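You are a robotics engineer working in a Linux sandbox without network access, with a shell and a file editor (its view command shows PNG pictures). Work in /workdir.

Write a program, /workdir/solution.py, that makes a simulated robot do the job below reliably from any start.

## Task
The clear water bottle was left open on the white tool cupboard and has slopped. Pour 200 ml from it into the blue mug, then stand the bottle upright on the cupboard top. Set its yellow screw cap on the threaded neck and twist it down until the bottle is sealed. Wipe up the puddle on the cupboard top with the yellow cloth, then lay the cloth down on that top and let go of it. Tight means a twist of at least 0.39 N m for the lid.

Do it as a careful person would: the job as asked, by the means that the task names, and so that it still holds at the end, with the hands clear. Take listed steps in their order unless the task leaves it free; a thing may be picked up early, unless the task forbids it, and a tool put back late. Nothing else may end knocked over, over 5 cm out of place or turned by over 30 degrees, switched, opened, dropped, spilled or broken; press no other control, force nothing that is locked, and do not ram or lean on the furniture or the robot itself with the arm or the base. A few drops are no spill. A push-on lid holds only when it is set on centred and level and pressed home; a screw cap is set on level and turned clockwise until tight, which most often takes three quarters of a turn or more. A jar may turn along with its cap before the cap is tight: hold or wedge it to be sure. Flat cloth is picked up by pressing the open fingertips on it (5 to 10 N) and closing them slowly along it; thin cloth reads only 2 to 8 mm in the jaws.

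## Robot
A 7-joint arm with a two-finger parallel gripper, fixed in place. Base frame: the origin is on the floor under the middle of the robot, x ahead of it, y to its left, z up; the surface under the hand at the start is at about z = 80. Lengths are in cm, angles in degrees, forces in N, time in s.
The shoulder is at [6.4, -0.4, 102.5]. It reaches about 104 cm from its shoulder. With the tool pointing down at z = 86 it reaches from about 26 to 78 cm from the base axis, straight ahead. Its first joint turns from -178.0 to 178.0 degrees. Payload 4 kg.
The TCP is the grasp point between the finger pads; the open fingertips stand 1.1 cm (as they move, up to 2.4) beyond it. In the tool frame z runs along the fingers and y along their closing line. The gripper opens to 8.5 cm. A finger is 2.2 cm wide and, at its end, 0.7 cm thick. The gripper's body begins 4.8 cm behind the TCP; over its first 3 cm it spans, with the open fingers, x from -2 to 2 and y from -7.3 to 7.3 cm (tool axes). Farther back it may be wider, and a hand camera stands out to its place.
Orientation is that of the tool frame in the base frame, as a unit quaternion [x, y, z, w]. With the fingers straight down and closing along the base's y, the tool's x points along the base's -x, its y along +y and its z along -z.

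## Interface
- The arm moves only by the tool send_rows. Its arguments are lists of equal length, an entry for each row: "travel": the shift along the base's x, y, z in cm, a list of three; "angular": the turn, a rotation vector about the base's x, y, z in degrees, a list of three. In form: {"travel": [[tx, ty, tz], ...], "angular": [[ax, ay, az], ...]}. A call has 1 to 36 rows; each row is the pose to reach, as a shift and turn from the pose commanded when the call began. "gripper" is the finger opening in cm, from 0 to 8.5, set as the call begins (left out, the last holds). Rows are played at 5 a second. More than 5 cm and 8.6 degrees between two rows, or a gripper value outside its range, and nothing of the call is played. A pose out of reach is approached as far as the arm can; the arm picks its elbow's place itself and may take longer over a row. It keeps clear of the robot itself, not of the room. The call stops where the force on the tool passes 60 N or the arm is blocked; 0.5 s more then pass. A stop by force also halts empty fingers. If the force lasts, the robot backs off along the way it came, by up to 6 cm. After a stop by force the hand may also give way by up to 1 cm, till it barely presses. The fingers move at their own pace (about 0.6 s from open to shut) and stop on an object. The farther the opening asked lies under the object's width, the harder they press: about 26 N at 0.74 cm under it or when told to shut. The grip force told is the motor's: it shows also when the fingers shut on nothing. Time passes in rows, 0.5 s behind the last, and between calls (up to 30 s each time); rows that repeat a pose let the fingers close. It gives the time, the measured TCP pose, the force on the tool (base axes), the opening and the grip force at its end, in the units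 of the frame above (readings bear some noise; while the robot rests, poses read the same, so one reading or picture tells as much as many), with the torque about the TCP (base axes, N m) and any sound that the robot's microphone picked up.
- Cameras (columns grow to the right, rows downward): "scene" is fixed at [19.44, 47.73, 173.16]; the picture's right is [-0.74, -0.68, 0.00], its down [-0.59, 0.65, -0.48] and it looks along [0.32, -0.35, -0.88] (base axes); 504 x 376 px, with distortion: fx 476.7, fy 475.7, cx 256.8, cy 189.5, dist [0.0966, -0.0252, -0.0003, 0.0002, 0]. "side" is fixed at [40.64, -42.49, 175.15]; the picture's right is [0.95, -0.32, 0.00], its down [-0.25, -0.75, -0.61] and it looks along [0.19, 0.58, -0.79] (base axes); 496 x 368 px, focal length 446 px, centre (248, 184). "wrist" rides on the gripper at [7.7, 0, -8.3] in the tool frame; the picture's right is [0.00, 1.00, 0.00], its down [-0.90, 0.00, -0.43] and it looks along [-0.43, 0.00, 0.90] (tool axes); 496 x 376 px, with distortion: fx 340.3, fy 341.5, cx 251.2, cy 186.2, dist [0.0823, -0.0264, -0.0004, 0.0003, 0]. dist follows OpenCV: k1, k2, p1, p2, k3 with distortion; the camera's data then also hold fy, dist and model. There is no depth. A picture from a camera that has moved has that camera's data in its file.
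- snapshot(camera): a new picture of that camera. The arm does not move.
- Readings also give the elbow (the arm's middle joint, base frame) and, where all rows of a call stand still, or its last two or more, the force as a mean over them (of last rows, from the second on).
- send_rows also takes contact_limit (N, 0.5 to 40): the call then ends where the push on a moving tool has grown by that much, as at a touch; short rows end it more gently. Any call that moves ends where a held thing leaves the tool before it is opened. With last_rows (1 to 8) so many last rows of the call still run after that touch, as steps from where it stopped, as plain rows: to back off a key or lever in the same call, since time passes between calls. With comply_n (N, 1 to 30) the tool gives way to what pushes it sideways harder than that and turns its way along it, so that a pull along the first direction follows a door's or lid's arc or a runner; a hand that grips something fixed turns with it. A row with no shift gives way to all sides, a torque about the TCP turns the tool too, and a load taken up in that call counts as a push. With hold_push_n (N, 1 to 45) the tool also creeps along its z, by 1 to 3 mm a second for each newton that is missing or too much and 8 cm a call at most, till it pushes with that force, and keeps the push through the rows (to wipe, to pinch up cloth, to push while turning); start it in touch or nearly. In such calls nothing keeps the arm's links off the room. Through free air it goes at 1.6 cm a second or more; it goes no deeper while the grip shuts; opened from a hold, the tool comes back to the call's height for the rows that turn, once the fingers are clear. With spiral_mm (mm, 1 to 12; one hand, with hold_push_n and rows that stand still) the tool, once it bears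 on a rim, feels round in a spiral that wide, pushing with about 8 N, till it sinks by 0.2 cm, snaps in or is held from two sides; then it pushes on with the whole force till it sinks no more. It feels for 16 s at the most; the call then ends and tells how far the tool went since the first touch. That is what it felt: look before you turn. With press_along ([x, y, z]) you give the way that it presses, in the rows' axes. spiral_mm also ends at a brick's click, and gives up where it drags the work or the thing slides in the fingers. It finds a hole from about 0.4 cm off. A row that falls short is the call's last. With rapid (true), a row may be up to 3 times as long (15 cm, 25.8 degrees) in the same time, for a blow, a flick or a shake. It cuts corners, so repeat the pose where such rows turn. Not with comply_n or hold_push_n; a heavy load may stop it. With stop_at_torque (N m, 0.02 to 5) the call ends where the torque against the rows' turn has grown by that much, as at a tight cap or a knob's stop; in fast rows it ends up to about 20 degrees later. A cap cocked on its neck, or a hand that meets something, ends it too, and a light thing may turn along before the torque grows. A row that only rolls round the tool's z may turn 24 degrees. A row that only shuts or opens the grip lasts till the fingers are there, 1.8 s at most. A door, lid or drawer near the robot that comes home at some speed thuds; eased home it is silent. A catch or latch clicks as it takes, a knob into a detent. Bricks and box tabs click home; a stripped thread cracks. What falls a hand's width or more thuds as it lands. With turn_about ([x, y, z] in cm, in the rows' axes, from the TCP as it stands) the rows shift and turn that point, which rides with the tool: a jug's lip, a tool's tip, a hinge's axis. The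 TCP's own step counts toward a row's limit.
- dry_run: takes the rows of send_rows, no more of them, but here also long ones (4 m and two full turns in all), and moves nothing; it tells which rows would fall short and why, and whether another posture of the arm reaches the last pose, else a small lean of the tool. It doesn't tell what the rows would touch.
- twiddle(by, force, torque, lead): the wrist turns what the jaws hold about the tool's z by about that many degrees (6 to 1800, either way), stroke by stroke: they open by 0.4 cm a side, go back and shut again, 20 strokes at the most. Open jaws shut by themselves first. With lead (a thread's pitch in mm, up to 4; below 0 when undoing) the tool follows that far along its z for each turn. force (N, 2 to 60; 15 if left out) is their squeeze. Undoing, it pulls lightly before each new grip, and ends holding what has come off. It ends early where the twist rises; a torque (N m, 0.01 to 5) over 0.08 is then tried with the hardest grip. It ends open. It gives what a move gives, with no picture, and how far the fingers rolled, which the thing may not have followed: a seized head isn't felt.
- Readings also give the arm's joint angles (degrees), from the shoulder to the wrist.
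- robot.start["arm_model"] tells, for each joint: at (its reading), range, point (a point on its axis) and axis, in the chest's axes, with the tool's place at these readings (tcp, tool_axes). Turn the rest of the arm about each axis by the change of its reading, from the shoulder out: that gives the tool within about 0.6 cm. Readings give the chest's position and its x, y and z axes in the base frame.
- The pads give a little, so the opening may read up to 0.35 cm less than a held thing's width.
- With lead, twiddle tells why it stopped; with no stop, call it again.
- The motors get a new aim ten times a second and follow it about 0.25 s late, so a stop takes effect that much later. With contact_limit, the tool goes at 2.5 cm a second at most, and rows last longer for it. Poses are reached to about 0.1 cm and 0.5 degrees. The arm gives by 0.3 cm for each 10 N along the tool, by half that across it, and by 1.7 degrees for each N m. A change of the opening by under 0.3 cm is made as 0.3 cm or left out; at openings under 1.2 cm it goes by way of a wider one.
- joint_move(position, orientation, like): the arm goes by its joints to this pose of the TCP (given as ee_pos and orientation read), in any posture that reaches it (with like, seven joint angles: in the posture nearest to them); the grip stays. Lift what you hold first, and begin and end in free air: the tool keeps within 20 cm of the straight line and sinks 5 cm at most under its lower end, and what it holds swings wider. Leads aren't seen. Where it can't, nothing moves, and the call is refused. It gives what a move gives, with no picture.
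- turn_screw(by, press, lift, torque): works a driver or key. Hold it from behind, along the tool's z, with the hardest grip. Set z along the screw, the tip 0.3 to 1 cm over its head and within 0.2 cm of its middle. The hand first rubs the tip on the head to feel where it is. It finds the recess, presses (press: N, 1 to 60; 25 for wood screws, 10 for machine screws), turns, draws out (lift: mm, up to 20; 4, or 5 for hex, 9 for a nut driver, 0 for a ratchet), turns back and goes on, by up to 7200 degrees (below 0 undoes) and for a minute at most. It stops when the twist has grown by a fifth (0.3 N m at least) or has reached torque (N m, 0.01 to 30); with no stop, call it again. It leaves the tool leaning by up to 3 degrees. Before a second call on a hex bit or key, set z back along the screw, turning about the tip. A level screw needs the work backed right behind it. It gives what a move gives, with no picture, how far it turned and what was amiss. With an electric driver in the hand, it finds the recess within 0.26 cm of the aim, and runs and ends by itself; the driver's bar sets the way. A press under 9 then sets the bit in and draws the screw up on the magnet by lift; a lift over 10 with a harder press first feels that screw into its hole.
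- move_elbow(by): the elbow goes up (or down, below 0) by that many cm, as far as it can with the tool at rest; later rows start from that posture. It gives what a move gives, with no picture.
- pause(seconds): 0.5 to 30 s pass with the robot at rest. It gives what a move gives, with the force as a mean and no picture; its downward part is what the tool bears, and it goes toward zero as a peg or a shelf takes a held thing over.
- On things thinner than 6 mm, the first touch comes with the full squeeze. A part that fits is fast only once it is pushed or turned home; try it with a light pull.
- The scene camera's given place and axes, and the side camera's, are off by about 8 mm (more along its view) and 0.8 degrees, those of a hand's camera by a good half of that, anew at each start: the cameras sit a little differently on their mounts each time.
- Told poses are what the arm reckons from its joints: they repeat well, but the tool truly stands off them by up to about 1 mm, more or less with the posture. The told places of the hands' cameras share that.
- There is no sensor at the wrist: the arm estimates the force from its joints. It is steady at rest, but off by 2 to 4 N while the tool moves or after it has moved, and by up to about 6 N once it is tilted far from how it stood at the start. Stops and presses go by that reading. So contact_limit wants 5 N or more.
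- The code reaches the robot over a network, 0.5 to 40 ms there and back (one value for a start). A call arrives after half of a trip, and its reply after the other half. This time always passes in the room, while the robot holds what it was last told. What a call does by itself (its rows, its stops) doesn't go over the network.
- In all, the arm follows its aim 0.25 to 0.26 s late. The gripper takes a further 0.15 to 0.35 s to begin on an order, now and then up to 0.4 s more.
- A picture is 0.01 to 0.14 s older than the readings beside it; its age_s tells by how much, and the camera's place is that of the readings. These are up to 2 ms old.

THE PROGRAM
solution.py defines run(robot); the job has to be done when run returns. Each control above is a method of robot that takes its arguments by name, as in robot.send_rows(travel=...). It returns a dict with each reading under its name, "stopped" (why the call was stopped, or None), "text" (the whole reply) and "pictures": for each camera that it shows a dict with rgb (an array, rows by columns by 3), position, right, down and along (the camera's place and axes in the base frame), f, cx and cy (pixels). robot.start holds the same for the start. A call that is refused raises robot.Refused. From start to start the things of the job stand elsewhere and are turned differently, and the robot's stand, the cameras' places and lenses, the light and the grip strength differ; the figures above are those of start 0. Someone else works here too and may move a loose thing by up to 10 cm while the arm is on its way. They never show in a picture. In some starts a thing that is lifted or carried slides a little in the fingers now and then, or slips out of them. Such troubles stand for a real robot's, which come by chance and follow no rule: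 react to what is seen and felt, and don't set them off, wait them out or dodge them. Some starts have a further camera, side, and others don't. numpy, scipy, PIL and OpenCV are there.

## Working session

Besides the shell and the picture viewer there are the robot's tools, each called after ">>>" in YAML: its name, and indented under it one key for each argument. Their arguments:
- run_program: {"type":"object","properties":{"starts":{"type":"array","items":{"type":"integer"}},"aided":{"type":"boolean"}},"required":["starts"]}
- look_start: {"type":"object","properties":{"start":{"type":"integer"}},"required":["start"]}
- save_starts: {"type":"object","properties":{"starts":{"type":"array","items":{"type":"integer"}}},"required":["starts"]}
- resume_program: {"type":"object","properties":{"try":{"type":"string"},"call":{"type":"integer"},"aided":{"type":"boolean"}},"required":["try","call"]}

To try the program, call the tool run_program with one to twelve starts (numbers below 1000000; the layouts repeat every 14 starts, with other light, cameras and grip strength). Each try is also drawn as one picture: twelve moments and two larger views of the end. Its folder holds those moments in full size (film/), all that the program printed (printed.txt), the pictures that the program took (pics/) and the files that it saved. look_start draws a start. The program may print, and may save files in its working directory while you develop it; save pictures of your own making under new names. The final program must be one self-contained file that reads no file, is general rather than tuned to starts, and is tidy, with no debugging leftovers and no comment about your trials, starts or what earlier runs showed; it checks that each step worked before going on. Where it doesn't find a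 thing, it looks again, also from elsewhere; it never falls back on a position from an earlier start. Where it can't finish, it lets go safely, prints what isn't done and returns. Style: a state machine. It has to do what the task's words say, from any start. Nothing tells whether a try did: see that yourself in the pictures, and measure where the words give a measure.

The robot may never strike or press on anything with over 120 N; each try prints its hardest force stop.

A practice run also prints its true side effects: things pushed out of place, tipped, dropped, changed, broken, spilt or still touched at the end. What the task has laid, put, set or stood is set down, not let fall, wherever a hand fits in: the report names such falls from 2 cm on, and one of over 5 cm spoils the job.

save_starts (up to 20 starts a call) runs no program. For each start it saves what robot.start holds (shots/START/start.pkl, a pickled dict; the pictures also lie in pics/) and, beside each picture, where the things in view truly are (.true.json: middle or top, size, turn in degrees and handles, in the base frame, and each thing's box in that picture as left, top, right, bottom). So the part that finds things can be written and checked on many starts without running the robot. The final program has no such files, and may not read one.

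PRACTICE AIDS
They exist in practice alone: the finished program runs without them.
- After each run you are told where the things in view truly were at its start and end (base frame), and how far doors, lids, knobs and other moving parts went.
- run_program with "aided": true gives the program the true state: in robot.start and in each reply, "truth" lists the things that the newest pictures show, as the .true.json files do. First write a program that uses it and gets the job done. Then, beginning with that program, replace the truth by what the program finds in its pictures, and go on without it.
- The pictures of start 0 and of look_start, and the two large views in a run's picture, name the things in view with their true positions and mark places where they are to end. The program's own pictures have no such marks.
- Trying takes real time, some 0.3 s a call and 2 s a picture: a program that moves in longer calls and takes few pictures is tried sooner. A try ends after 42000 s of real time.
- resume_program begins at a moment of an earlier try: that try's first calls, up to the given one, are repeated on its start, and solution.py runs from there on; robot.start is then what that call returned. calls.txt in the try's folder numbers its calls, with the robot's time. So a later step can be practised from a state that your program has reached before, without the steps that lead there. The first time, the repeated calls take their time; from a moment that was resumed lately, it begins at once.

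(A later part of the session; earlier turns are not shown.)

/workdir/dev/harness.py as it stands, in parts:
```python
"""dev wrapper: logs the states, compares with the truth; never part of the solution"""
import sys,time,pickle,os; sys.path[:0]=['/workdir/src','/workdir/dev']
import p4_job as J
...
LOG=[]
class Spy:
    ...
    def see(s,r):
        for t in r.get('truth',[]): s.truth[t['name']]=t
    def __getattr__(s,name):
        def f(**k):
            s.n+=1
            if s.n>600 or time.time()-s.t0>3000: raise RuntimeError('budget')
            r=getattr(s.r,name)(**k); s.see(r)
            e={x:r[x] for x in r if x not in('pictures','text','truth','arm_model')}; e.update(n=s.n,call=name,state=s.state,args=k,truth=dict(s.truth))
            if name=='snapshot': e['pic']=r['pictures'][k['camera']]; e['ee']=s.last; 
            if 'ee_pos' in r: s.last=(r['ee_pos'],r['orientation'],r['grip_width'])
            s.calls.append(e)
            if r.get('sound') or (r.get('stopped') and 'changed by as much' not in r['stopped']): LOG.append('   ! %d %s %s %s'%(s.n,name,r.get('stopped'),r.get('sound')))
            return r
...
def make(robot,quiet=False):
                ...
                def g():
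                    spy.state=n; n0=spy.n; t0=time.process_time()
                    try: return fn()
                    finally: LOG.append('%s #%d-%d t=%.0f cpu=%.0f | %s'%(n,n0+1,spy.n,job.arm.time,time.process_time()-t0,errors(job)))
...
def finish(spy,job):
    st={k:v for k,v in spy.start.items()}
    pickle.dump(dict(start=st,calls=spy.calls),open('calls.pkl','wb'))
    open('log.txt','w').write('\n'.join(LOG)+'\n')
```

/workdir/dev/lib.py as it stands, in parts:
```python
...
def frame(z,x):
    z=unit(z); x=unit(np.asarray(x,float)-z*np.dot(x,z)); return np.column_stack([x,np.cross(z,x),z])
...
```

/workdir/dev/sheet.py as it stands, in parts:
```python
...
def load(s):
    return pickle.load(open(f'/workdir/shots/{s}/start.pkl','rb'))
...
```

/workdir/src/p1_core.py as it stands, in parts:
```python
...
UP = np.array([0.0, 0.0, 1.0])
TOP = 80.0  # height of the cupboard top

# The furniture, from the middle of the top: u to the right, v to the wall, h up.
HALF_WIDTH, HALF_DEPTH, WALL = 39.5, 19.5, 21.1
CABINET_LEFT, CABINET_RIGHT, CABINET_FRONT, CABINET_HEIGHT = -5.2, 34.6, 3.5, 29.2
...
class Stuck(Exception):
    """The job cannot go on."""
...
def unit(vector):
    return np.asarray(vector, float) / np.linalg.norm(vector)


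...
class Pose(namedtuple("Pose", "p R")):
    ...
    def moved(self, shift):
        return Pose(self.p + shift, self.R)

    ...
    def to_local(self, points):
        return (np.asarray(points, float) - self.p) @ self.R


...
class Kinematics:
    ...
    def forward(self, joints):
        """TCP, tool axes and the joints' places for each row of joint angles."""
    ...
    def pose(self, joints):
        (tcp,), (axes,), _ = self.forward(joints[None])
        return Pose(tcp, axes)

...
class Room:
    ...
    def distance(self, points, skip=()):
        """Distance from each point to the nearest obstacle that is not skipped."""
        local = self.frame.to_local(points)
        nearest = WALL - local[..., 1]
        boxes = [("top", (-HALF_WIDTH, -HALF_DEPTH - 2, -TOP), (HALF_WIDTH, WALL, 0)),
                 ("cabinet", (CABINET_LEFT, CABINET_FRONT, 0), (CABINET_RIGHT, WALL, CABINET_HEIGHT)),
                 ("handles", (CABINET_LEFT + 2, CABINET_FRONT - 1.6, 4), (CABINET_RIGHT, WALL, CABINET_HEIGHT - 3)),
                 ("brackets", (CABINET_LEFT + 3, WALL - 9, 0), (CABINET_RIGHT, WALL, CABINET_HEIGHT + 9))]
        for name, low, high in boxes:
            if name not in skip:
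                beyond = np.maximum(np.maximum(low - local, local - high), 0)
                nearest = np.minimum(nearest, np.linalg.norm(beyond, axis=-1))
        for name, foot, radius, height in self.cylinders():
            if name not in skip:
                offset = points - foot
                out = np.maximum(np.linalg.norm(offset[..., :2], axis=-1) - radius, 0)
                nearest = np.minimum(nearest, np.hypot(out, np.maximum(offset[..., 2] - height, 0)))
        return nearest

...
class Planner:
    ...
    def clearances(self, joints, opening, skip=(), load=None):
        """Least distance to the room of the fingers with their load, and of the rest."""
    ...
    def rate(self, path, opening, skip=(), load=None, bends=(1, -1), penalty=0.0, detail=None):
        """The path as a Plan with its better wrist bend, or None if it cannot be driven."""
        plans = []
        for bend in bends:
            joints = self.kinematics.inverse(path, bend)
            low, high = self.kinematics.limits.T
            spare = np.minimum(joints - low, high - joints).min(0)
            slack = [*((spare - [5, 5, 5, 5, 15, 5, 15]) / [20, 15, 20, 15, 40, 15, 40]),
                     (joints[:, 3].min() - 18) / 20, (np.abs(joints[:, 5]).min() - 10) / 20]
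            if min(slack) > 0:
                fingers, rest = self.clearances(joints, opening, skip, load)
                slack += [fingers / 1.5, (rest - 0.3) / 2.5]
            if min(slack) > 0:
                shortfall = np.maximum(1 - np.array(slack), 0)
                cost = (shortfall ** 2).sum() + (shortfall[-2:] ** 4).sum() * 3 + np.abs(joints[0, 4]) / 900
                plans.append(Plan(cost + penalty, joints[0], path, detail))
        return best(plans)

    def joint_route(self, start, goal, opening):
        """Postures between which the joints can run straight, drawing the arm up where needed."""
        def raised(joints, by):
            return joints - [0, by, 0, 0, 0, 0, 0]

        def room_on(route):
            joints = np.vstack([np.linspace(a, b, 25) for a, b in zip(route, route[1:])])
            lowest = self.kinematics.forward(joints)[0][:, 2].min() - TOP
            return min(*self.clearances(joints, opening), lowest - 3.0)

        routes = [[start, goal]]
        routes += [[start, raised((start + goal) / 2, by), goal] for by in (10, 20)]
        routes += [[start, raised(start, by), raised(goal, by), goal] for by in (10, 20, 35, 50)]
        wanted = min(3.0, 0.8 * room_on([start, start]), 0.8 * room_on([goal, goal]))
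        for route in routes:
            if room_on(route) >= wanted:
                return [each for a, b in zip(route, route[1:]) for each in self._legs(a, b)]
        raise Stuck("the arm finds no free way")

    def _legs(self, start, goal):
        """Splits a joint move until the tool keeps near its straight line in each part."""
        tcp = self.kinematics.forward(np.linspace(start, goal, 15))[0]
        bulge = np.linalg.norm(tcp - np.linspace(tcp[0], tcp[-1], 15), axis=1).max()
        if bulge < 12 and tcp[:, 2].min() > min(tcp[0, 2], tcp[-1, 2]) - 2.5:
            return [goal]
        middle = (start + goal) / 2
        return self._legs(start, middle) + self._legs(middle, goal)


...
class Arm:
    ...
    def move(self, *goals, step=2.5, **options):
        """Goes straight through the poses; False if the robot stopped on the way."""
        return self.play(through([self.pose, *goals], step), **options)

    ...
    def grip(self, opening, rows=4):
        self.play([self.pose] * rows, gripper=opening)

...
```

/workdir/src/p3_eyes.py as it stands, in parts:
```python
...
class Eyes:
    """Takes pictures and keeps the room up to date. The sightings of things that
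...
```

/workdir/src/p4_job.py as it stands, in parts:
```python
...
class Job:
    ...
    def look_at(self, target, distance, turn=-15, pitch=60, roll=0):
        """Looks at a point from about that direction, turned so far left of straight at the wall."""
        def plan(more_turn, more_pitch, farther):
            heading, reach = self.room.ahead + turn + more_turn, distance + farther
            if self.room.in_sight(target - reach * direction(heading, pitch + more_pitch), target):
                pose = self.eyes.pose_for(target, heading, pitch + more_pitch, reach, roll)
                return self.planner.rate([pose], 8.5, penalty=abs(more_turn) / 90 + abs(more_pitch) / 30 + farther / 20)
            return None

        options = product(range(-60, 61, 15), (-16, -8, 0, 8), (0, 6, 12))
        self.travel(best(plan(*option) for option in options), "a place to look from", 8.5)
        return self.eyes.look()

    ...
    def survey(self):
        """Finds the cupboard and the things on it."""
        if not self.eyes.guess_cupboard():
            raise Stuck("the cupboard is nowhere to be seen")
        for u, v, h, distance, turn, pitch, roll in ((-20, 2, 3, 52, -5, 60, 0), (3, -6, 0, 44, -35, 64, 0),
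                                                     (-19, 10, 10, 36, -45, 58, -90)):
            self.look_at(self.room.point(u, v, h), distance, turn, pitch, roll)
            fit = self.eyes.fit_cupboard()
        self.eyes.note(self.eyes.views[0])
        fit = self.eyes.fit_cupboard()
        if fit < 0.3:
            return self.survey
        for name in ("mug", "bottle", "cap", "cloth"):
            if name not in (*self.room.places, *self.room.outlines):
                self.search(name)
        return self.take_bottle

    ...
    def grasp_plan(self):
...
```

View /workdir/view/b.png

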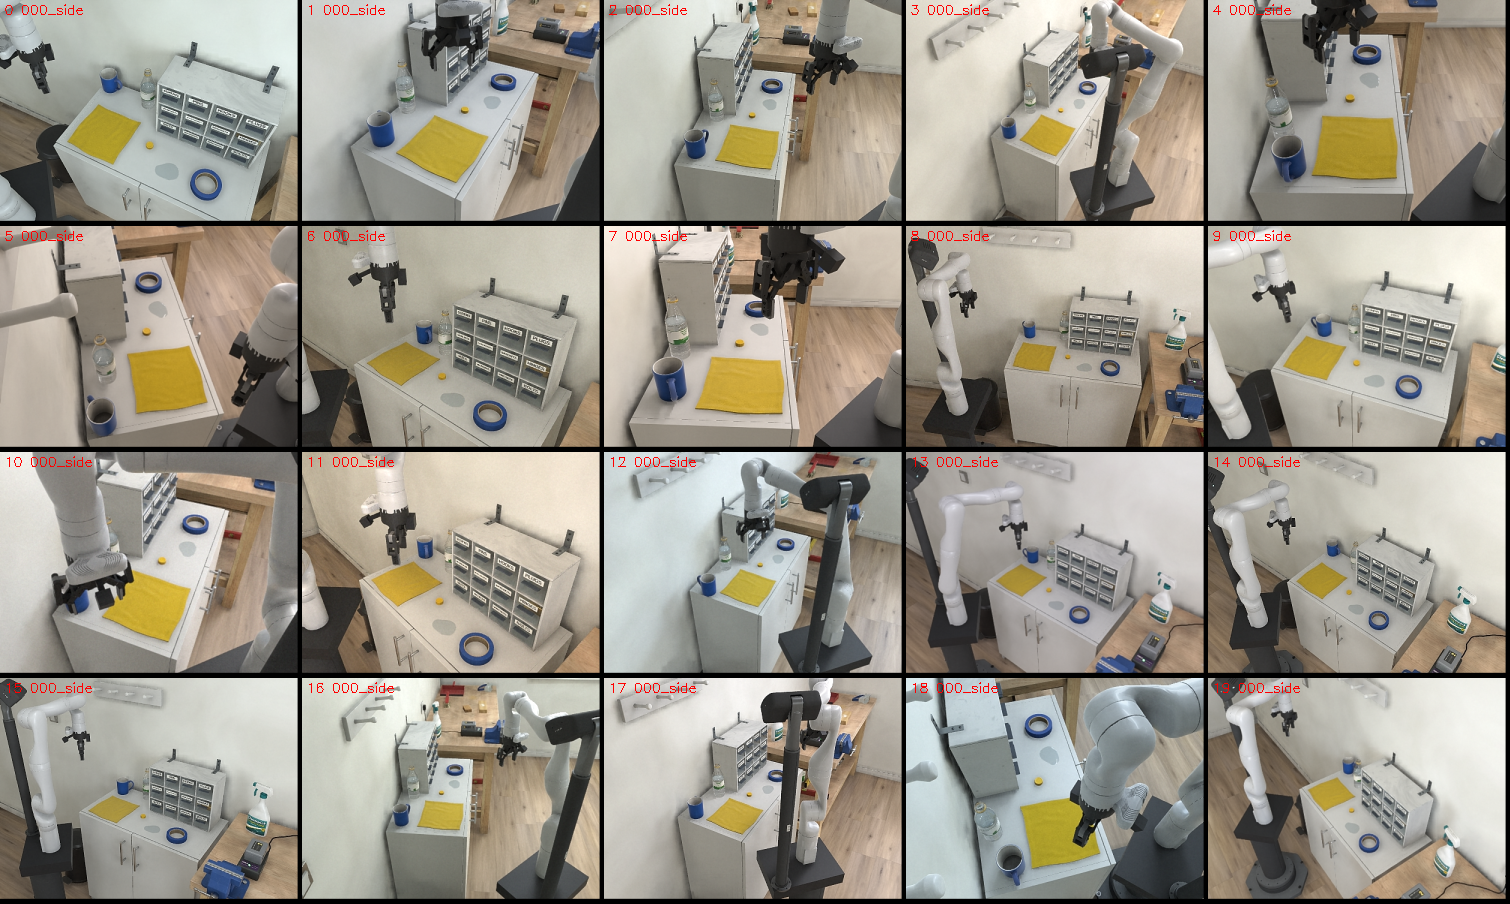

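```bash
cd /workdir; python3 - <<'E'
import re
s=open('src/p1_core.py').read()
s=s.replace('''(CABINET_RIGHT, WALL, CABINET_HEIGHT + 9))]''','''(CABINET_RIGHT, WALL, CABINET_HEIGHT + 9)),
                 ("peg rail", (-62, WALL - 11, 60), (-5, WALL, 72))]''')
s=s.replace('''            return joints - [0, by, 0, 0, 0, 0, 0]
''','''            return joints - [0, np.clip(joints[1], 0, by), 0, 0, 0, 0, 0]
''')
open('src/p1_core.py','w').write(s)
E
cat solution.py; cat > dev/stage1.py <<'E'
from harness import *
def run(robot):
    spy,job=make(robot)
    Eyes.fill_of_bottle=lambda s,v,f:(340,35)
    job.pour=lambda:None
    old=job.arm.move
    def stop():
        a=job.arm; a.move(a.pose.moved(5.5*unit(a.pose.R[:,2]*[1,1,0])),step=1); a.move(a.pose.moved(-2*UP),step=.5); a.grip(7.5)
    job.pour=stop
    try: job.run()
    finally: finish(spy,job); print('\n'.join(LOG))
E
```

```text
import sys
sys.path.insert(0,'/workdir/dev')
from stage1 import run
```

>>> run_program:
  starts: [0,1,2,3]
  aided: true

```text
start 0: the program ran to its end; ended at 2 s after 1 calls; force stops 0; side effects: none; picture: runs/027_start0/film.png
truly, at the start (base frame, cm): water bottle middle [65.1, 31.9, 90.6], turned 70.0 degrees; mug middle [52.3, 46.0, 84.7], turned -53.0 degrees; tool cupboard top top [64.8, 11.0, 80.0], turned -45.0 degrees; microfibre cloth middle [42.5, 23.0, 80.3], its own corners [[58.9, 22.7, 80.5], [43.4, 38.9, 80.3], [27.0, 23.4, 80.4], [42.4, 7.2, 80.3]], 100% lying open
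truly, at the end (base frame, cm): water bottle middle [65.1, 31.9, 90.6], turned 70.0 degrees; mug middle [52.3, 46.0, 84.7], turned -53.0 degrees; tool cupboard top top [64.8, 11.0, 80.0], turned -45.0 degrees; microfibre cloth middle [42.5, 23.0, 80.3], its own corners [[58.9, 22.7, 80.5], [43.4, 38.9, 80.3], [27.0, 23.4, 80.4], [42.4, 7.2, 80.3]], 100% lying open
Stopped: it found no way there; nothing moved. Not done: pour the water, stand the bottle up, seal the bottle, wipe up the puddle, lay the cloth down.
survey #1-1 t=0 cpu=1 |

start 1: the program ran to its end; ended at 17 s after 8 calls; force stops 0; side effects: none; picture: runs/027_start1/film.png
truly, at the start (base frame, cm): water bottle middle [65.7, 32.0, 90.6], turned -65.0 degrees; mug middle [52.6, 42.4, 84.7], turned 0.0 degrees; tool cupboard top top [64.8, 11.0, 80.0], turned -45.0 degrees; microfibre cloth middle [42.5, 23.0, 80.3], its own corners [[58.9, 22.7, 80.5], [43.4, 38.9, 80.3], [27.0, 23.4, 80.4], [42.4, 7.2, 80.3]], 100% lying open; top left parts cabinet drawer middle [72.5, 18.2, 103.4], slid to 0.0 (shut 0.0, open 12.5); middle left parts cabinet drawer middle [72.5, 18.2, 93.7], slid to 0.0 (shut 0.0, open 12.5); lid middle [58.7, 10.6, 80.6], turned 135.0 degrees; top second parts cabinet drawer middle [79.4, 11.3, 103.4], slid to 0.0 (shut 0.0, open 12.5); bottom left parts cabinet drawer middle [72.5, 18.2, 84.0], slid to 0.0 (shut 0.0, open 12.5)
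truly, at the end (base frame, cm): water bottle middle [65.7, 32.0, 90.6], turned -65.0 degrees; mug middle [52.6, 42.4, 84.7], turned 0.0 degrees; tool cupboard top top [64.8, 11.0, 80.0], turned -45.0 degrees; microfibre cloth middle [42.5, 23.0, 80.3], its own corners [[58.9, 22.7, 80.5], [43.4, 38.9, 80.3], [27.0, 23.4, 80.4], [42.4, 7.2, 80.3]], 100% lying open; lid middle [58.7, 10.6, 80.6], turned 135.0 degrees; top left parts cabinet drawer middle [72.5, 18.2, 103.4], slid to 0.0 (shut 0.0, open 12.5); nut middle [71.7, 15.6, 91.3], turned -110.0 degrees; middle left parts cabinet drawer middle [72.5, 18.2, 93.7], slid to 0.0 (shut 0.0, open 12.5); top second parts cabinet drawer middle [79.4, 11.3, 103.4], slid to 0.0 (shut 0.0, open 12.5); bottom left parts cabinet drawer middle [72.5, 18.2, 84.0], slid to 0.0 (shut 0.0, open 12.5); nut middle [71.7, 15.6, 81.6], turned -110.0 degrees; middle second parts cabinet drawer middle [79.4, 11.3, 93.7], slid to 0.0 (shut 0.0, open 12.5)
truly, parts that move: top left parts cabinet drawer slides from 0 (shut) to 125 (open) mm: 0 at the start, 0 to 0 on the way, 0 at the end; middle left parts cabinet drawer slides from 0 (shut) to 125 (open) mm: 0 at the start, 0 to 0 on the way, 0 at the end; top second parts cabinet drawer slides from 0 (shut) to 125 (open) mm: 0 at the start, 0 to 0 on the way, 0 at the end; bottom left parts cabinet drawer slides from 0 (shut) to 125 (open) mm: 0 at the start, 0 to 0 on the way, 0 at the end; middle second parts cabinet drawer slides from 0 (shut) to 125 (open) mm: 0 at the start, 0 to 0 on the way, 0 at the end; top third parts cabinet drawer slides from 0 (shut) to 125 (open) mm: 0 at the start, 0 to 0 on the way, 0 at the end; middle third parts cabinet drawer slides from 0 (shut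) to 125 (open) mm: 0 at the start, 0 to 0 on the way, 0 at the end
Stopped: it found no way there; nothing moved. Not done: pour the water, stand the bottle up, seal the bottle, wipe up the puddle, lay the cloth down.
survey #1-8 t=17 cpu=3 | cap 0.20 mug 0.25 tape 0.27 bottle 0.21

start 2: the program ran to its end; ended at 15 s after 6 calls; force stops 0; side effects: none; picture: runs/027_start2/film.png
truly, at the start (base frame, cm): water bottle middle [88.0, 18.0, 90.6], turned 70.0 degrees; mug middle [73.5, 34.3, 84.7], turned -71.0 degrees; tool cupboard top top [86.0, 4.0, 80.0], turned -45.0 degrees; microfibre cloth middle [63.7, 15.9, 80.3], its own corners [[80.1, 15.7, 80.5], [64.6, 31.9, 80.3], [48.2, 16.3, 80.4], [63.6, 0.1, 80.3]], 100% lying open
truly, at the end (base frame, cm): water bottle middle [88.0, 18.0, 90.6], turned 70.0 degrees; mug middle [73.5, 34.3, 84.7], turned -71.0 degrees; tool cupboard top top [86.0, 4.0, 80.0], turned -45.0 degrees; microfibre cloth middle [63.7, 15.9, 80.3], its own corners [[80.1, 15.7, 80.5], [64.6, 31.9, 80.3], [48.2, 16.3, 80.4], [63.6, 0.1, 80.3]], 100% lying open; top left parts cabinet drawer middle [93.7, 11.1, 103.4], slid to 0.0 (shut 0.0, open 12.5); middle left parts cabinet drawer middle [93.7, 11.1, 93.7], slid to 0.0 (shut 0.0, open 12.5); lid middle [79.9, 3.5, 80.6], turned 135.0 degrees; top second parts cabinet drawer middle [100.6, 4.2, 103.4], slid to 0.0 (shut 0.0, open 12.5); bottom left parts cabinet drawer middle [93.7, 11.1, 84.0], slid to 0.0 (shut 0.0, open 12.5); middle second parts cabinet drawer middle [100.6, 4.2, 93.7], slid to 0.0 (shut 0.0, open 12.5); washer middle [99.8, 1.7, 91.0], turned -110.0 degrees
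truly, parts that move: top left parts cabinet drawer slides from 0 (shut) to 125 (open) mm: 0 at the start, 0 to 0 on the way, 0 at the end; middle left parts cabinet drawer slides from 0 (shut) to 125 (open) mm: 0 at the start, 0 to 0 on the way, 0 at the end; top second parts cabinet drawer slides from 0 (shut) to 125 (open) mm: 0 at the start, 0 to 0 on the way, 0 at the end; middle second parts cabinet drawer slides from 0 (shut) to 125 (open) mm: 0 at the start, 0 to 0 on the way, 0 at the end; bottom left parts cabinet drawer slides from 0 (shut) to 125 (open) mm: 0 at the start, 0 to 0 on the way, 0 at the end; top third parts cabinet drawer slides from 0 (shut) to 125 (open) mm: 0 at the start, 0 to 0 on the way, 0 at the end; bottom second parts cabinet drawer slides from 0 (shut) to 125 (open) mm: 0 at the start, 0 to 0 on the way, 0 at the end
Stopped: the arm finds no free way. Not done: pour the water, stand the bottle up, seal the bottle, wipe up the puddle, lay the cloth down.
survey #1-6 t=15 cpu=3 | cap 0.01 mug 0.47 tape 0.21 bottle 0.61
take_bottle #7-6 t=15 cpu=0 | cap 0.01 mug 0.47 tape 0.21 bottle 0.61

start 3: the program ran to its end; ended at 36 s after 17 calls; force stops 0; side effects: none; picture: runs/027_start3/film.png
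truly, at the start (base frame, cm): water bottle middle [60.6, 31.2, 90.6], turned -95.0 degrees; mug middle [47.4, 46.4, 84.7], turned -9.0 degrees; tool cupboard top top [61.2, 14.6, 80.0], turned -45.0 degrees; microfibre cloth middle [39.0, 26.5, 80.3], its own corners [[55.3, 26.3, 80.5], [39.9, 42.5, 80.3], [23.4, 26.9, 80.4], [38.9, 10.7, 80.3]], 100% lying open; top left parts cabinet drawer middle [69.0, 21.7, 103.4], slid to 0.0 (shut 0.0, open 12.5); top second parts cabinet drawer middle [75.9, 14.8, 103.4], slid to 0.0 (shut 0.0, open 12.5); lid middle [55.2, 14.1, 80.6], turned 135.0 degrees; nut middle [68.2, 19.2, 91.3], turned -110.0 degrees; middle left parts cabinet drawer middle [69.0, 21.7, 93.7], slid to 0.0 (shut 0.0, open 12.5)
truly, at the end (base frame, cm): water bottle middle [60.5, 31.1, 90.6], turned -95.0 degrees; mug middle [47.4, 46.4, 84.7], turned -9.0 degrees; tool cupboard top top [61.2, 14.6, 80.0], turned -45.0 degrees; microfibre cloth middle [39.0, 26.5, 80.3], its own corners [[55.3, 26.3, 80.5], [39.9, 42.5, 80.3], [23.4, 26.9, 80.4], [38.9, 10.7, 80.3]], 100% lying open; middle left parts cabinet drawer middle [69.0, 21.7, 93.7], slid to 0.0 (shut 0.0, open 12.5); bottom left parts cabinet drawer middle [69.0, 21.7, 84.0], slid to 0.0 (shut 0.0, open 12.5); top left parts cabinet drawer middle [69.0, 21.7, 103.4], slid to 0.0 (shut 0.0, open 12.5); lid middle [55.2, 14.1, 80.6], turned 135.0 degrees; middle second parts cabinet drawer middle [75.9, 14.8, 93.7], slid to 0.0 (shut 0.0, open 12.5); bottom second parts cabinet drawer middle [75.9, 14.8, 84.0], slid to 0.0 (shut 0.0, open 12.5); top second parts cabinet drawer middle [75.9, 14.8, 103.4], slid to 0.0 (shut 0.0, open 12.5); middle third parts cabinet drawer middle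 [82.7, 8.0, 93.7], slid to 0.0 (shut 0.0, open 12.5); bottom third parts cabinet drawer middle [82.7, 8.0, 84.0], slid to 0.0 (shut 0.0, open 12.5); top third parts cabinet drawer middle [82.7, 8.0, 103.4], slid to 0.0 (shut 0.0, open 12.5); masking tape middle [69.3, -8.5, 81.2], turned 135.0 degrees; middle right parts cabinet drawer middle [89.6, 1.1, 93.7], slid to 0.0 (shut 0.0, open 12.5)
truly, parts that move: top left parts cabinet drawer slides from 0 (shut) to 125 (open) mm: 0 at the start, 0 to 0 on the way, 0 at the end; top second parts cabinet drawer slides from 0 (shut) to 125 (open) mm: 0 at the start, 0 to 0 on the way, 0 at the end; middle left parts cabinet drawer slides from 0 (shut) to 125 (open) mm: 0 at the start, 0 to 0 on the way, 0 at the end; middle second parts cabinet drawer slides from 0 (shut) to 125 (open) mm: 0 at the start, 0 to 0 on the way, 0 at the end; top third parts cabinet drawer slides from 0 (shut) to 125 (open) mm: 0 at the start, 0 to 0 on the way, 0 at the end; bottom left parts cabinet drawer slides from 0 (shut) to 125 (open) mm: 0 at the start, 0 to 0 on the way, 0 at the end; middle third parts cabinet drawer slides from 0 (shut) to 125 (open) mm: 0 at the start, 0 to 0 on the way, 0 at the end; bottom second parts cabinet drawer slides from 0 (shut) to 125 (open) mm: 0 at the start, 0 to 0 on the way, 0 at the end
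survey #1-6 t=15 cpu=3 | cap 0.11 mug 0.53 tape 0.09 bottle 0.27
take_bottle #7-14 t=31 cpu=0 | cap 0.10 mug 0.53 tape 0.07
```

```bash
cd /workdir; for s in 0 1 2 3; do echo == $s; cat runs/027_start$s/calls.txt | cut -c1-330; done; python3 - <<'E'
import pickle,numpy as np
for s in range(4):
    d=pickle.load(open(f'/workdir/runs/027_start{s}/calls.pkl','rb'))
    print(s,d['start']['joint angles'],d['start']['ee_pos'])
    for c in d['calls']:
        if c['call']=='joint_move': print('  ',c['n'],np.round(c['args']['like']),np.round(c['joint angles']),np.round(c['args']['position'],1),c['ee_pos'],c['time'])
E
```

```text
== 0
== 1
1 5.9 s joint_move
2 5.9 s snapshot
3 9.9 s joint_move
4 10.0 s snapshot
5 14.2 s joint_move
6 14.2 s snapshot
7 17.3 s joint_move
== 2
1 9.0 s joint_move
2 9.1 s snapshot
3 12.1 s joint_move
4 12.1 s snapshot
5 15.1 s joint_move
6 15.1 s snapshot
== 3
1 8.2 s joint_move
2 8.2 s snapshot
3 12.3 s joint_move
4 12.3 s snapshot
5 15.4 s joint_move
6 15.4 s snapshot
7 19.8 s joint_move
8 23.4 s joint_move
9 23.4 s snapshot
10 24.8 s send_rows
11 26.5 s send_rows
12 28.6 s send_rows
13 28.6 s snapshot
14 30.8 s send_rows
15 32.5 s send_rows
16 33.8 s send_rows
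17 35.5 s send_rows
0 [47.4, 2.6, -0.2, 85.0, 0.0, 92.4, 132.4] [28.34, 24.71, 114.87]
1 [17.7, 11.4, -19.3, 80.1, 3.7, 89.2, 143.3] [38.7, 21.24, 112.4]
   1 [-23. -32.  -0. 124. -46.  67.  72.] [-21. -32.   1. 124. -45.  66.  71.] [ 32.6  11.  116.8] [32.61, 10.97, 116.8] 5.9
   3 [-36.  -7.  -0. 124. -53.  51.  92.] [-33.  -7.   3. 124. -53.  51.  92.] [ 44.7  -4.1 108.3] [44.7, -4.16, 108.24] 9.9
   5 [ 35.  -4.   0. 108.   2.  39.  60.] [ 31.  -4.  -4. 108.   1.  39.  60.] [ 44.1  26.3 111.8] [44.07, 26.37, 111.77] 14.2
   7 [ -1. -15.  -2. 118. -25.  56.  76.] [  0. -15.  -1. 118. -24.  56.  75.] [ 37.2  11.3 109.3] [37.2, 11.33, 109.29] 17.3
2 [121.9, -19.9, 76.6, 74.7, 20.5, 108.8, 140.7] [36.78, 8.13, 121.69]
   1 [-27.   3.  -0. 100. -51.  65.  87.] [-20.   3.   7. 101. -52.  66.  88.] [ 52.9   1.  116.9] [52.88, 0.99, 116.84] 9.0
   3 [-14.  13.  -0. 103. -40.  27.  54.] [-13.  13.   1. 103. -41.  28.  55.] [ 64.1  -5.1 108.3] [64.09, -5.13, 108.28] 12.1
   5 [ 12.  20.   0.  80. -18.  46.  92.] [ 10.  20.  -2.  80. -17.  47.  92.] [ 65.6  19.5 111.7] [65.67, 19.49, 111.7] 15.1
3 [115.5, -27.3, 69.3, 81.3, 26.8, 107.1, 139.8] [37.53, 3.19, 118.74]
   1 [-19. -38.  -0. 125. -44.  68.  67.] [-20. -38.  -0. 126. -45.  69.  68.] [ 29.5  13.2 116.8] [29.46, 13.26, 116.89] 8.2
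   3 [  5. -14.   0. 119.  -5.  38.   7.] [  5. -14.   0. 119.  -5.  38.   8.] [ 44.5   5.  110.6] [44.5, 5.01, 110.61] 12.3
   5 [ 45.  -4.   0. 108.  11.  39.  44.] [ 41.  -4.  -3. 108.  10.  40.  46.] [ 41.1  29.9 111.8] [41.04, 29.96, 111.79] 15.4
   7 [ 54.  20.  -2. 116. -31. -18.  29.] [ 55.  20.  -1. 116. -31. -18.  29.] [ 45.3  48.9 104.4] [45.3, 48.92, 104.39] 19.8
   8 [ 67.  43.   0. 124. -73. -76.  13.] [ 68.  43.   2. 124. -72. -75.  12.] [50.5 31.4 97.5] [50.52, 31.45, 97.49] 23.4cat: runs/027_start0/calls.txt: No such file or directory
```

```bash
cd /workdir; cat > dev/replay.py <<'E'
"""replays the recorded replies of a run to the present program"""
import sys,pickle; sys.path[:0]=['/workdir/src','/workdir/dev']
from harness import *
class End(Exception): pass
class Replay:
    class Refused(Exception): pass
    def __init__(s,run,upto=9999):
        d=pickle.load(open(f'/workdir/runs/{run}/calls.pkl','rb')); s.start=d['start']; s.calls=d['calls'][:upto]; s.i=0
    def __getattr__(s,name):
        def f(**k):
            if s.i>=len(s.calls) or s.calls[s.i]['call']!=name: raise End(name,k)
            c=dict(s.calls[s.i]); s.i+=1
            if 'refused' in c: raise s.Refused(c['refused'])
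            if name=='snapshot': c['pictures']={k['camera']:c['pic']}
            c['truth']=list(c['truth'].values())
            return c
        return f
def replay(run,upto=9999):
    spy,job=make(Replay(run,upto))
    try: job.run(); return job,None
    except End as e: return job,e.args
E
python3 - <<'E'
import sys; sys.path[:0]=['/workdir/dev']
from replay import *
for s in (0,1):
    job,e=replay(f'027_start{s}'); print(s,job.arm.joints,e)
    print(job.room.frame.to_local(e[1]['position']))
    if s==1: g=job.grasp_plan(); print(g.joints,job.planner.joint_route(job.arm.joints,g.joints,8.5))
job,e=replay('027_start2'); g=job.grasp_plan(); print(job.arm.joints,g.joints,g.cost)
for t in np.linspace(0,1,11):
    q=job.arm.joints+(g.joints-job.arm.joints)*t; print(q,job.room.frame.to_local(job.kinematics.pose(q).p),job.planner.clearances(q[None],8.5))
E
```

```text
0 [ 47.4   2.6  -0.2  85.    0.   92.4 132.4] ('joint_move', {'position': [32.93018223928373, 9.65449535082898, 116.83757929454349], 'like': [-32.21685941779837, -29.197867356107132, -0.0, 123.35356166784457, -49.02690078706853, 74.56213361968773, 82.11850897287805], 'orientation': [0.8507023550358039, 0.3179152877814305, 0.3921157396026046, -0.14656268176889123]})
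[-22.19 -22.59  36.84]
1 [  0.2 -14.8  -0.9 117.9 -24.5  56.   75.3] ('joint_move', {'position': [32.877623971274666, 9.789254147793084, 113.79615210498137], 'like': [-33.65464462759908, -25.987697128068206, -0.0, 127.70340149514739, -50.85110228309446, 73.8748492407967, 91.79590610064288], 'orientation': [0.8389896673957724, 0.3481624760095691, 0.3863373321088032, -0.1600709034180471]})
[-21.96 -22.76  33.8 ]
[ 48.14  41.11   0.   133.75 -35.77 -75.81   3.05] [array([ 48.14,  41.11,   0.  , 133.75, -35.77, -75.81,   3.05])]
Stopped: the arm finds no free way. Not done: pour the water, stand the bottle up, seal the bottle, wipe up the puddle, lay the cloth down.
[ 10.5  19.9  -1.6  80.2 -17.2  46.6  92. ] [ 38.76  61.61   0.    57.79 -98.67 -67.53  64.91] 1.221688551714194
[ 10.5  19.9  -1.6  80.2 -17.2  46.6  92. ] [-25.64  -2.82  31.75] (np.float64(17.460663062895527), np.float64(19.091609798842743))
[ 13.33  24.07  -1.44  77.96 -25.35  35.19  89.29] [-25.62   4.82  33.43] (np.float64(12.949579713468964), np.float64(14.949473196454502))
[ 16.15  28.24  -1.28  75.72 -33.49  23.77  86.58] [-25.06  11.12  35.15] (np.float64(7.48552579528915), np.float64(11.11171496073411))
[ 18.98  32.41  -1.12  73.48 -41.64  12.36  83.87] [-23.89  15.96  36.45] (np.float64(3.5619694729249103), np.float64(7.085235961023644))
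[ 21.81  36.58  -0.96  71.24 -49.79   0.95  81.17] [-22.2   19.31  36.91] (np.float64(-0.34347902857114293), np.float64(4.131974167308943))
[ 24.63  40.75  -0.8   69.   -57.94 -10.47  78.46] [-20.24  21.18  36.25] (np.float64(-3.051406605858255), np.float64(1.0468426518200409))
[ 27.46  44.93  -0.64  66.75 -66.08 -21.88  75.75] [-18.32  21.59  34.35] (np.float64(-4.200235618817797), np.float64(-0.7426523542386669))
[ 30.29  49.1   -0.48  64.51 -74.23 -33.29  73.04] [-16.83  20.6   31.24] (np.float64(-3.817647796520938), np.float64(-1.2380256210478344))
[ 33.11  53.27  -0.32  62.27 -82.38 -44.71  70.33] [-16.12  18.3   27.15] (np.float64(-1.9651713272725722), np.float64(-0.46846415241519646))
[ 35.94  57.44  -0.16  60.03 -90.53 -56.12  67.62] [-16.5   14.81  22.42] (np.float64(1.249892357121854), np.float64(1.4996390575468594))
[ 38.76  61.61   0.    57.79 -98.67 -67.53  64.91] [-18.13  10.31  17.51] (np.float64(5.0815110665924434), np.float64(4.550425664081773))
```

```bash
cd /workdir; python3 - <<'E'
s=open('src/p1_core.py').read()
a=s.index('    def joint_route'); b=s.index('    def _legs')
s=s[:a]+'''    def joint_route(self, start, goal, opening):
        """Postures between which the joints can run straight, with the arm drawn in where needed."""
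        def drawn_in(joints, lift, elbow):
            return np.array([joints[0], lift, 0, elbow, *joints[4:]])

        def room_on(route):
            joints = np.vstack([np.linspace(a, b, 25) for a, b in zip(route, route[1:])])
            lowest = self.kinematics.forward(joints)[0][:, 2].min() - TOP
            return min(*self.clearances(joints, opening), lowest - 3.0)

        routes = [[start, goal]]
        for arm in product((-10, 0, 10, 20, 30, 40), (70, 85, 100, 115, 130)):
            routes += [[start, drawn_in(start + part * (goal - start), *arm), goal] for part in (0.3, 0.5, 0.7)]
            routes += [[start, drawn_in(start, *arm), drawn_in(goal, *arm), goal]]
        routes.sort(key=lambda route: np.abs(np.diff(route, axis=0)[:, :4]).sum() + 10 * len(route))
        wanted = min(3.0, 0.8 * room_on([start, start]), 0.8 * room_on([goal, goal]))
        for route in routes:
            if room_on(route) >= wanted:
                return [each for a, b in zip(route, route[1:]) for each in self._legs(a, b)]
        raise Stuck("the arm finds no free way")

'''+s[b:]
s=s.replace('''                     (joints[:, 3].min() - 18) / 20, (np.abs(joints[:, 5]).min() - 10) / 20]''','''                     (joints[:, 1].min() + LEAN_BACK) / 8, (joints[:, 3].min() - 18) / 20,
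                     (np.abs(joints[:, 5]).min() - 10) / 20]''')
s=s.replace('''TOP = 80.0  # height of the cupboard top
''','''TOP = 80.0  # height of the cupboard top
LEAN_BACK = 16.0  # of the upper arm at most, because of the mast behind it
''')
open('src/p1_core.py','w').write(s)
s=open('dev/harness.py').read()
s=s.replace('''            r=getattr(s.r,name)(**k); s.see(r)
''','''            try: r=getattr(s.r,name)(**k)
            except s.Refused as e:
                s.calls.append(dict(n=s.n,call=name,state=s.state,args=k,refused=str(e),truth={})); LOG.append('   ! %d %s refused: %s %s'%(s.n,name,e,np.round(k.get('like',0)))); raise
            s.see(r)
''')
open('dev/harness.py','w').write(s)
s=open('src/p4_job.py').read()
s=s.replace("options = product(range(-60, 61, 15), (-16, -8, 0, 8), (0, 6, 12))","options = product(range(-60, 61, 15), (-16, -8, 0, 8, 16), (-6, 0, 6, 12))").replace("+ farther / 20)","+ abs(farther) / 20)")
open('src/p4_job.py','w').write(s)
E
python3 - <<'E'
import sys,glob; sys.path[:0]=['/workdir/dev']
from replay import *
ims=[]
for run in ('027_start1','027_start2','027_start3'):
    d=pickle.load(open(f'runs/{run}/calls.pkl','rb'))
    ims.append(np.hstack([cv2.resize(c['pic']['rgb'],(496,376)) for c in d['calls'] if 'pic' in c][:3]))
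cv2.imwrite('view/a.png',np.vstack(ims)[...,::-1])
E
```

```text
(no output)
```

View /workdir/view/a.png

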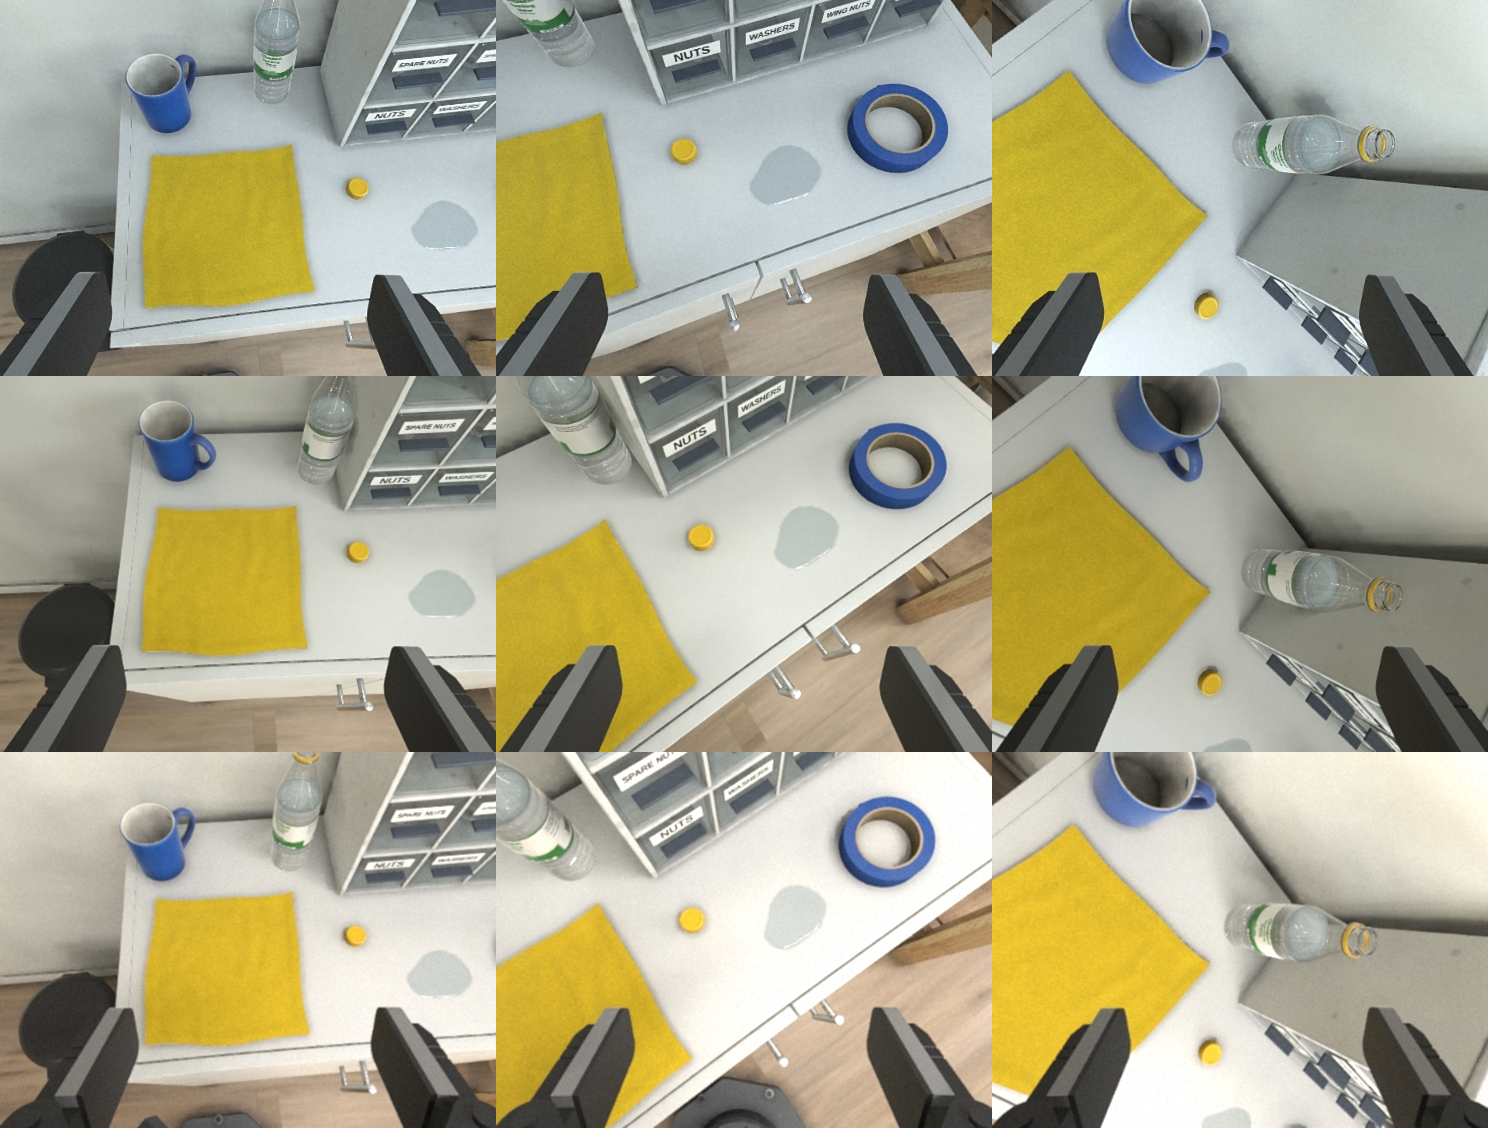

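```bash
cd /workdir; python3 - <<'E'
s=open('src/p4_job.py').read()
s=s.replace("((-20, 2, 3, 52, -5, 60, 0), (3, -6, 0, 44, -35, 64, 0),\n                                                     (-19, 10, 10, 36, -45, 58, -90))","((-21, 7, 6, 52, -5, 62, 0), (3, -6, 0, 44, -35, 64, 0),\n                                                     (-22, 11, 10, 42, -40, 58, -90))")
open('src/p4_job.py','w').write(s)
E
grep -n "21, 7, 6" src/p4_job.py
```

```text
130:        for u, v, h, distance, turn, pitch, roll in ((-21, 7, 6, 52, -5, 62, 0), (3, -6, 0, 44, -35, 64, 0),
```

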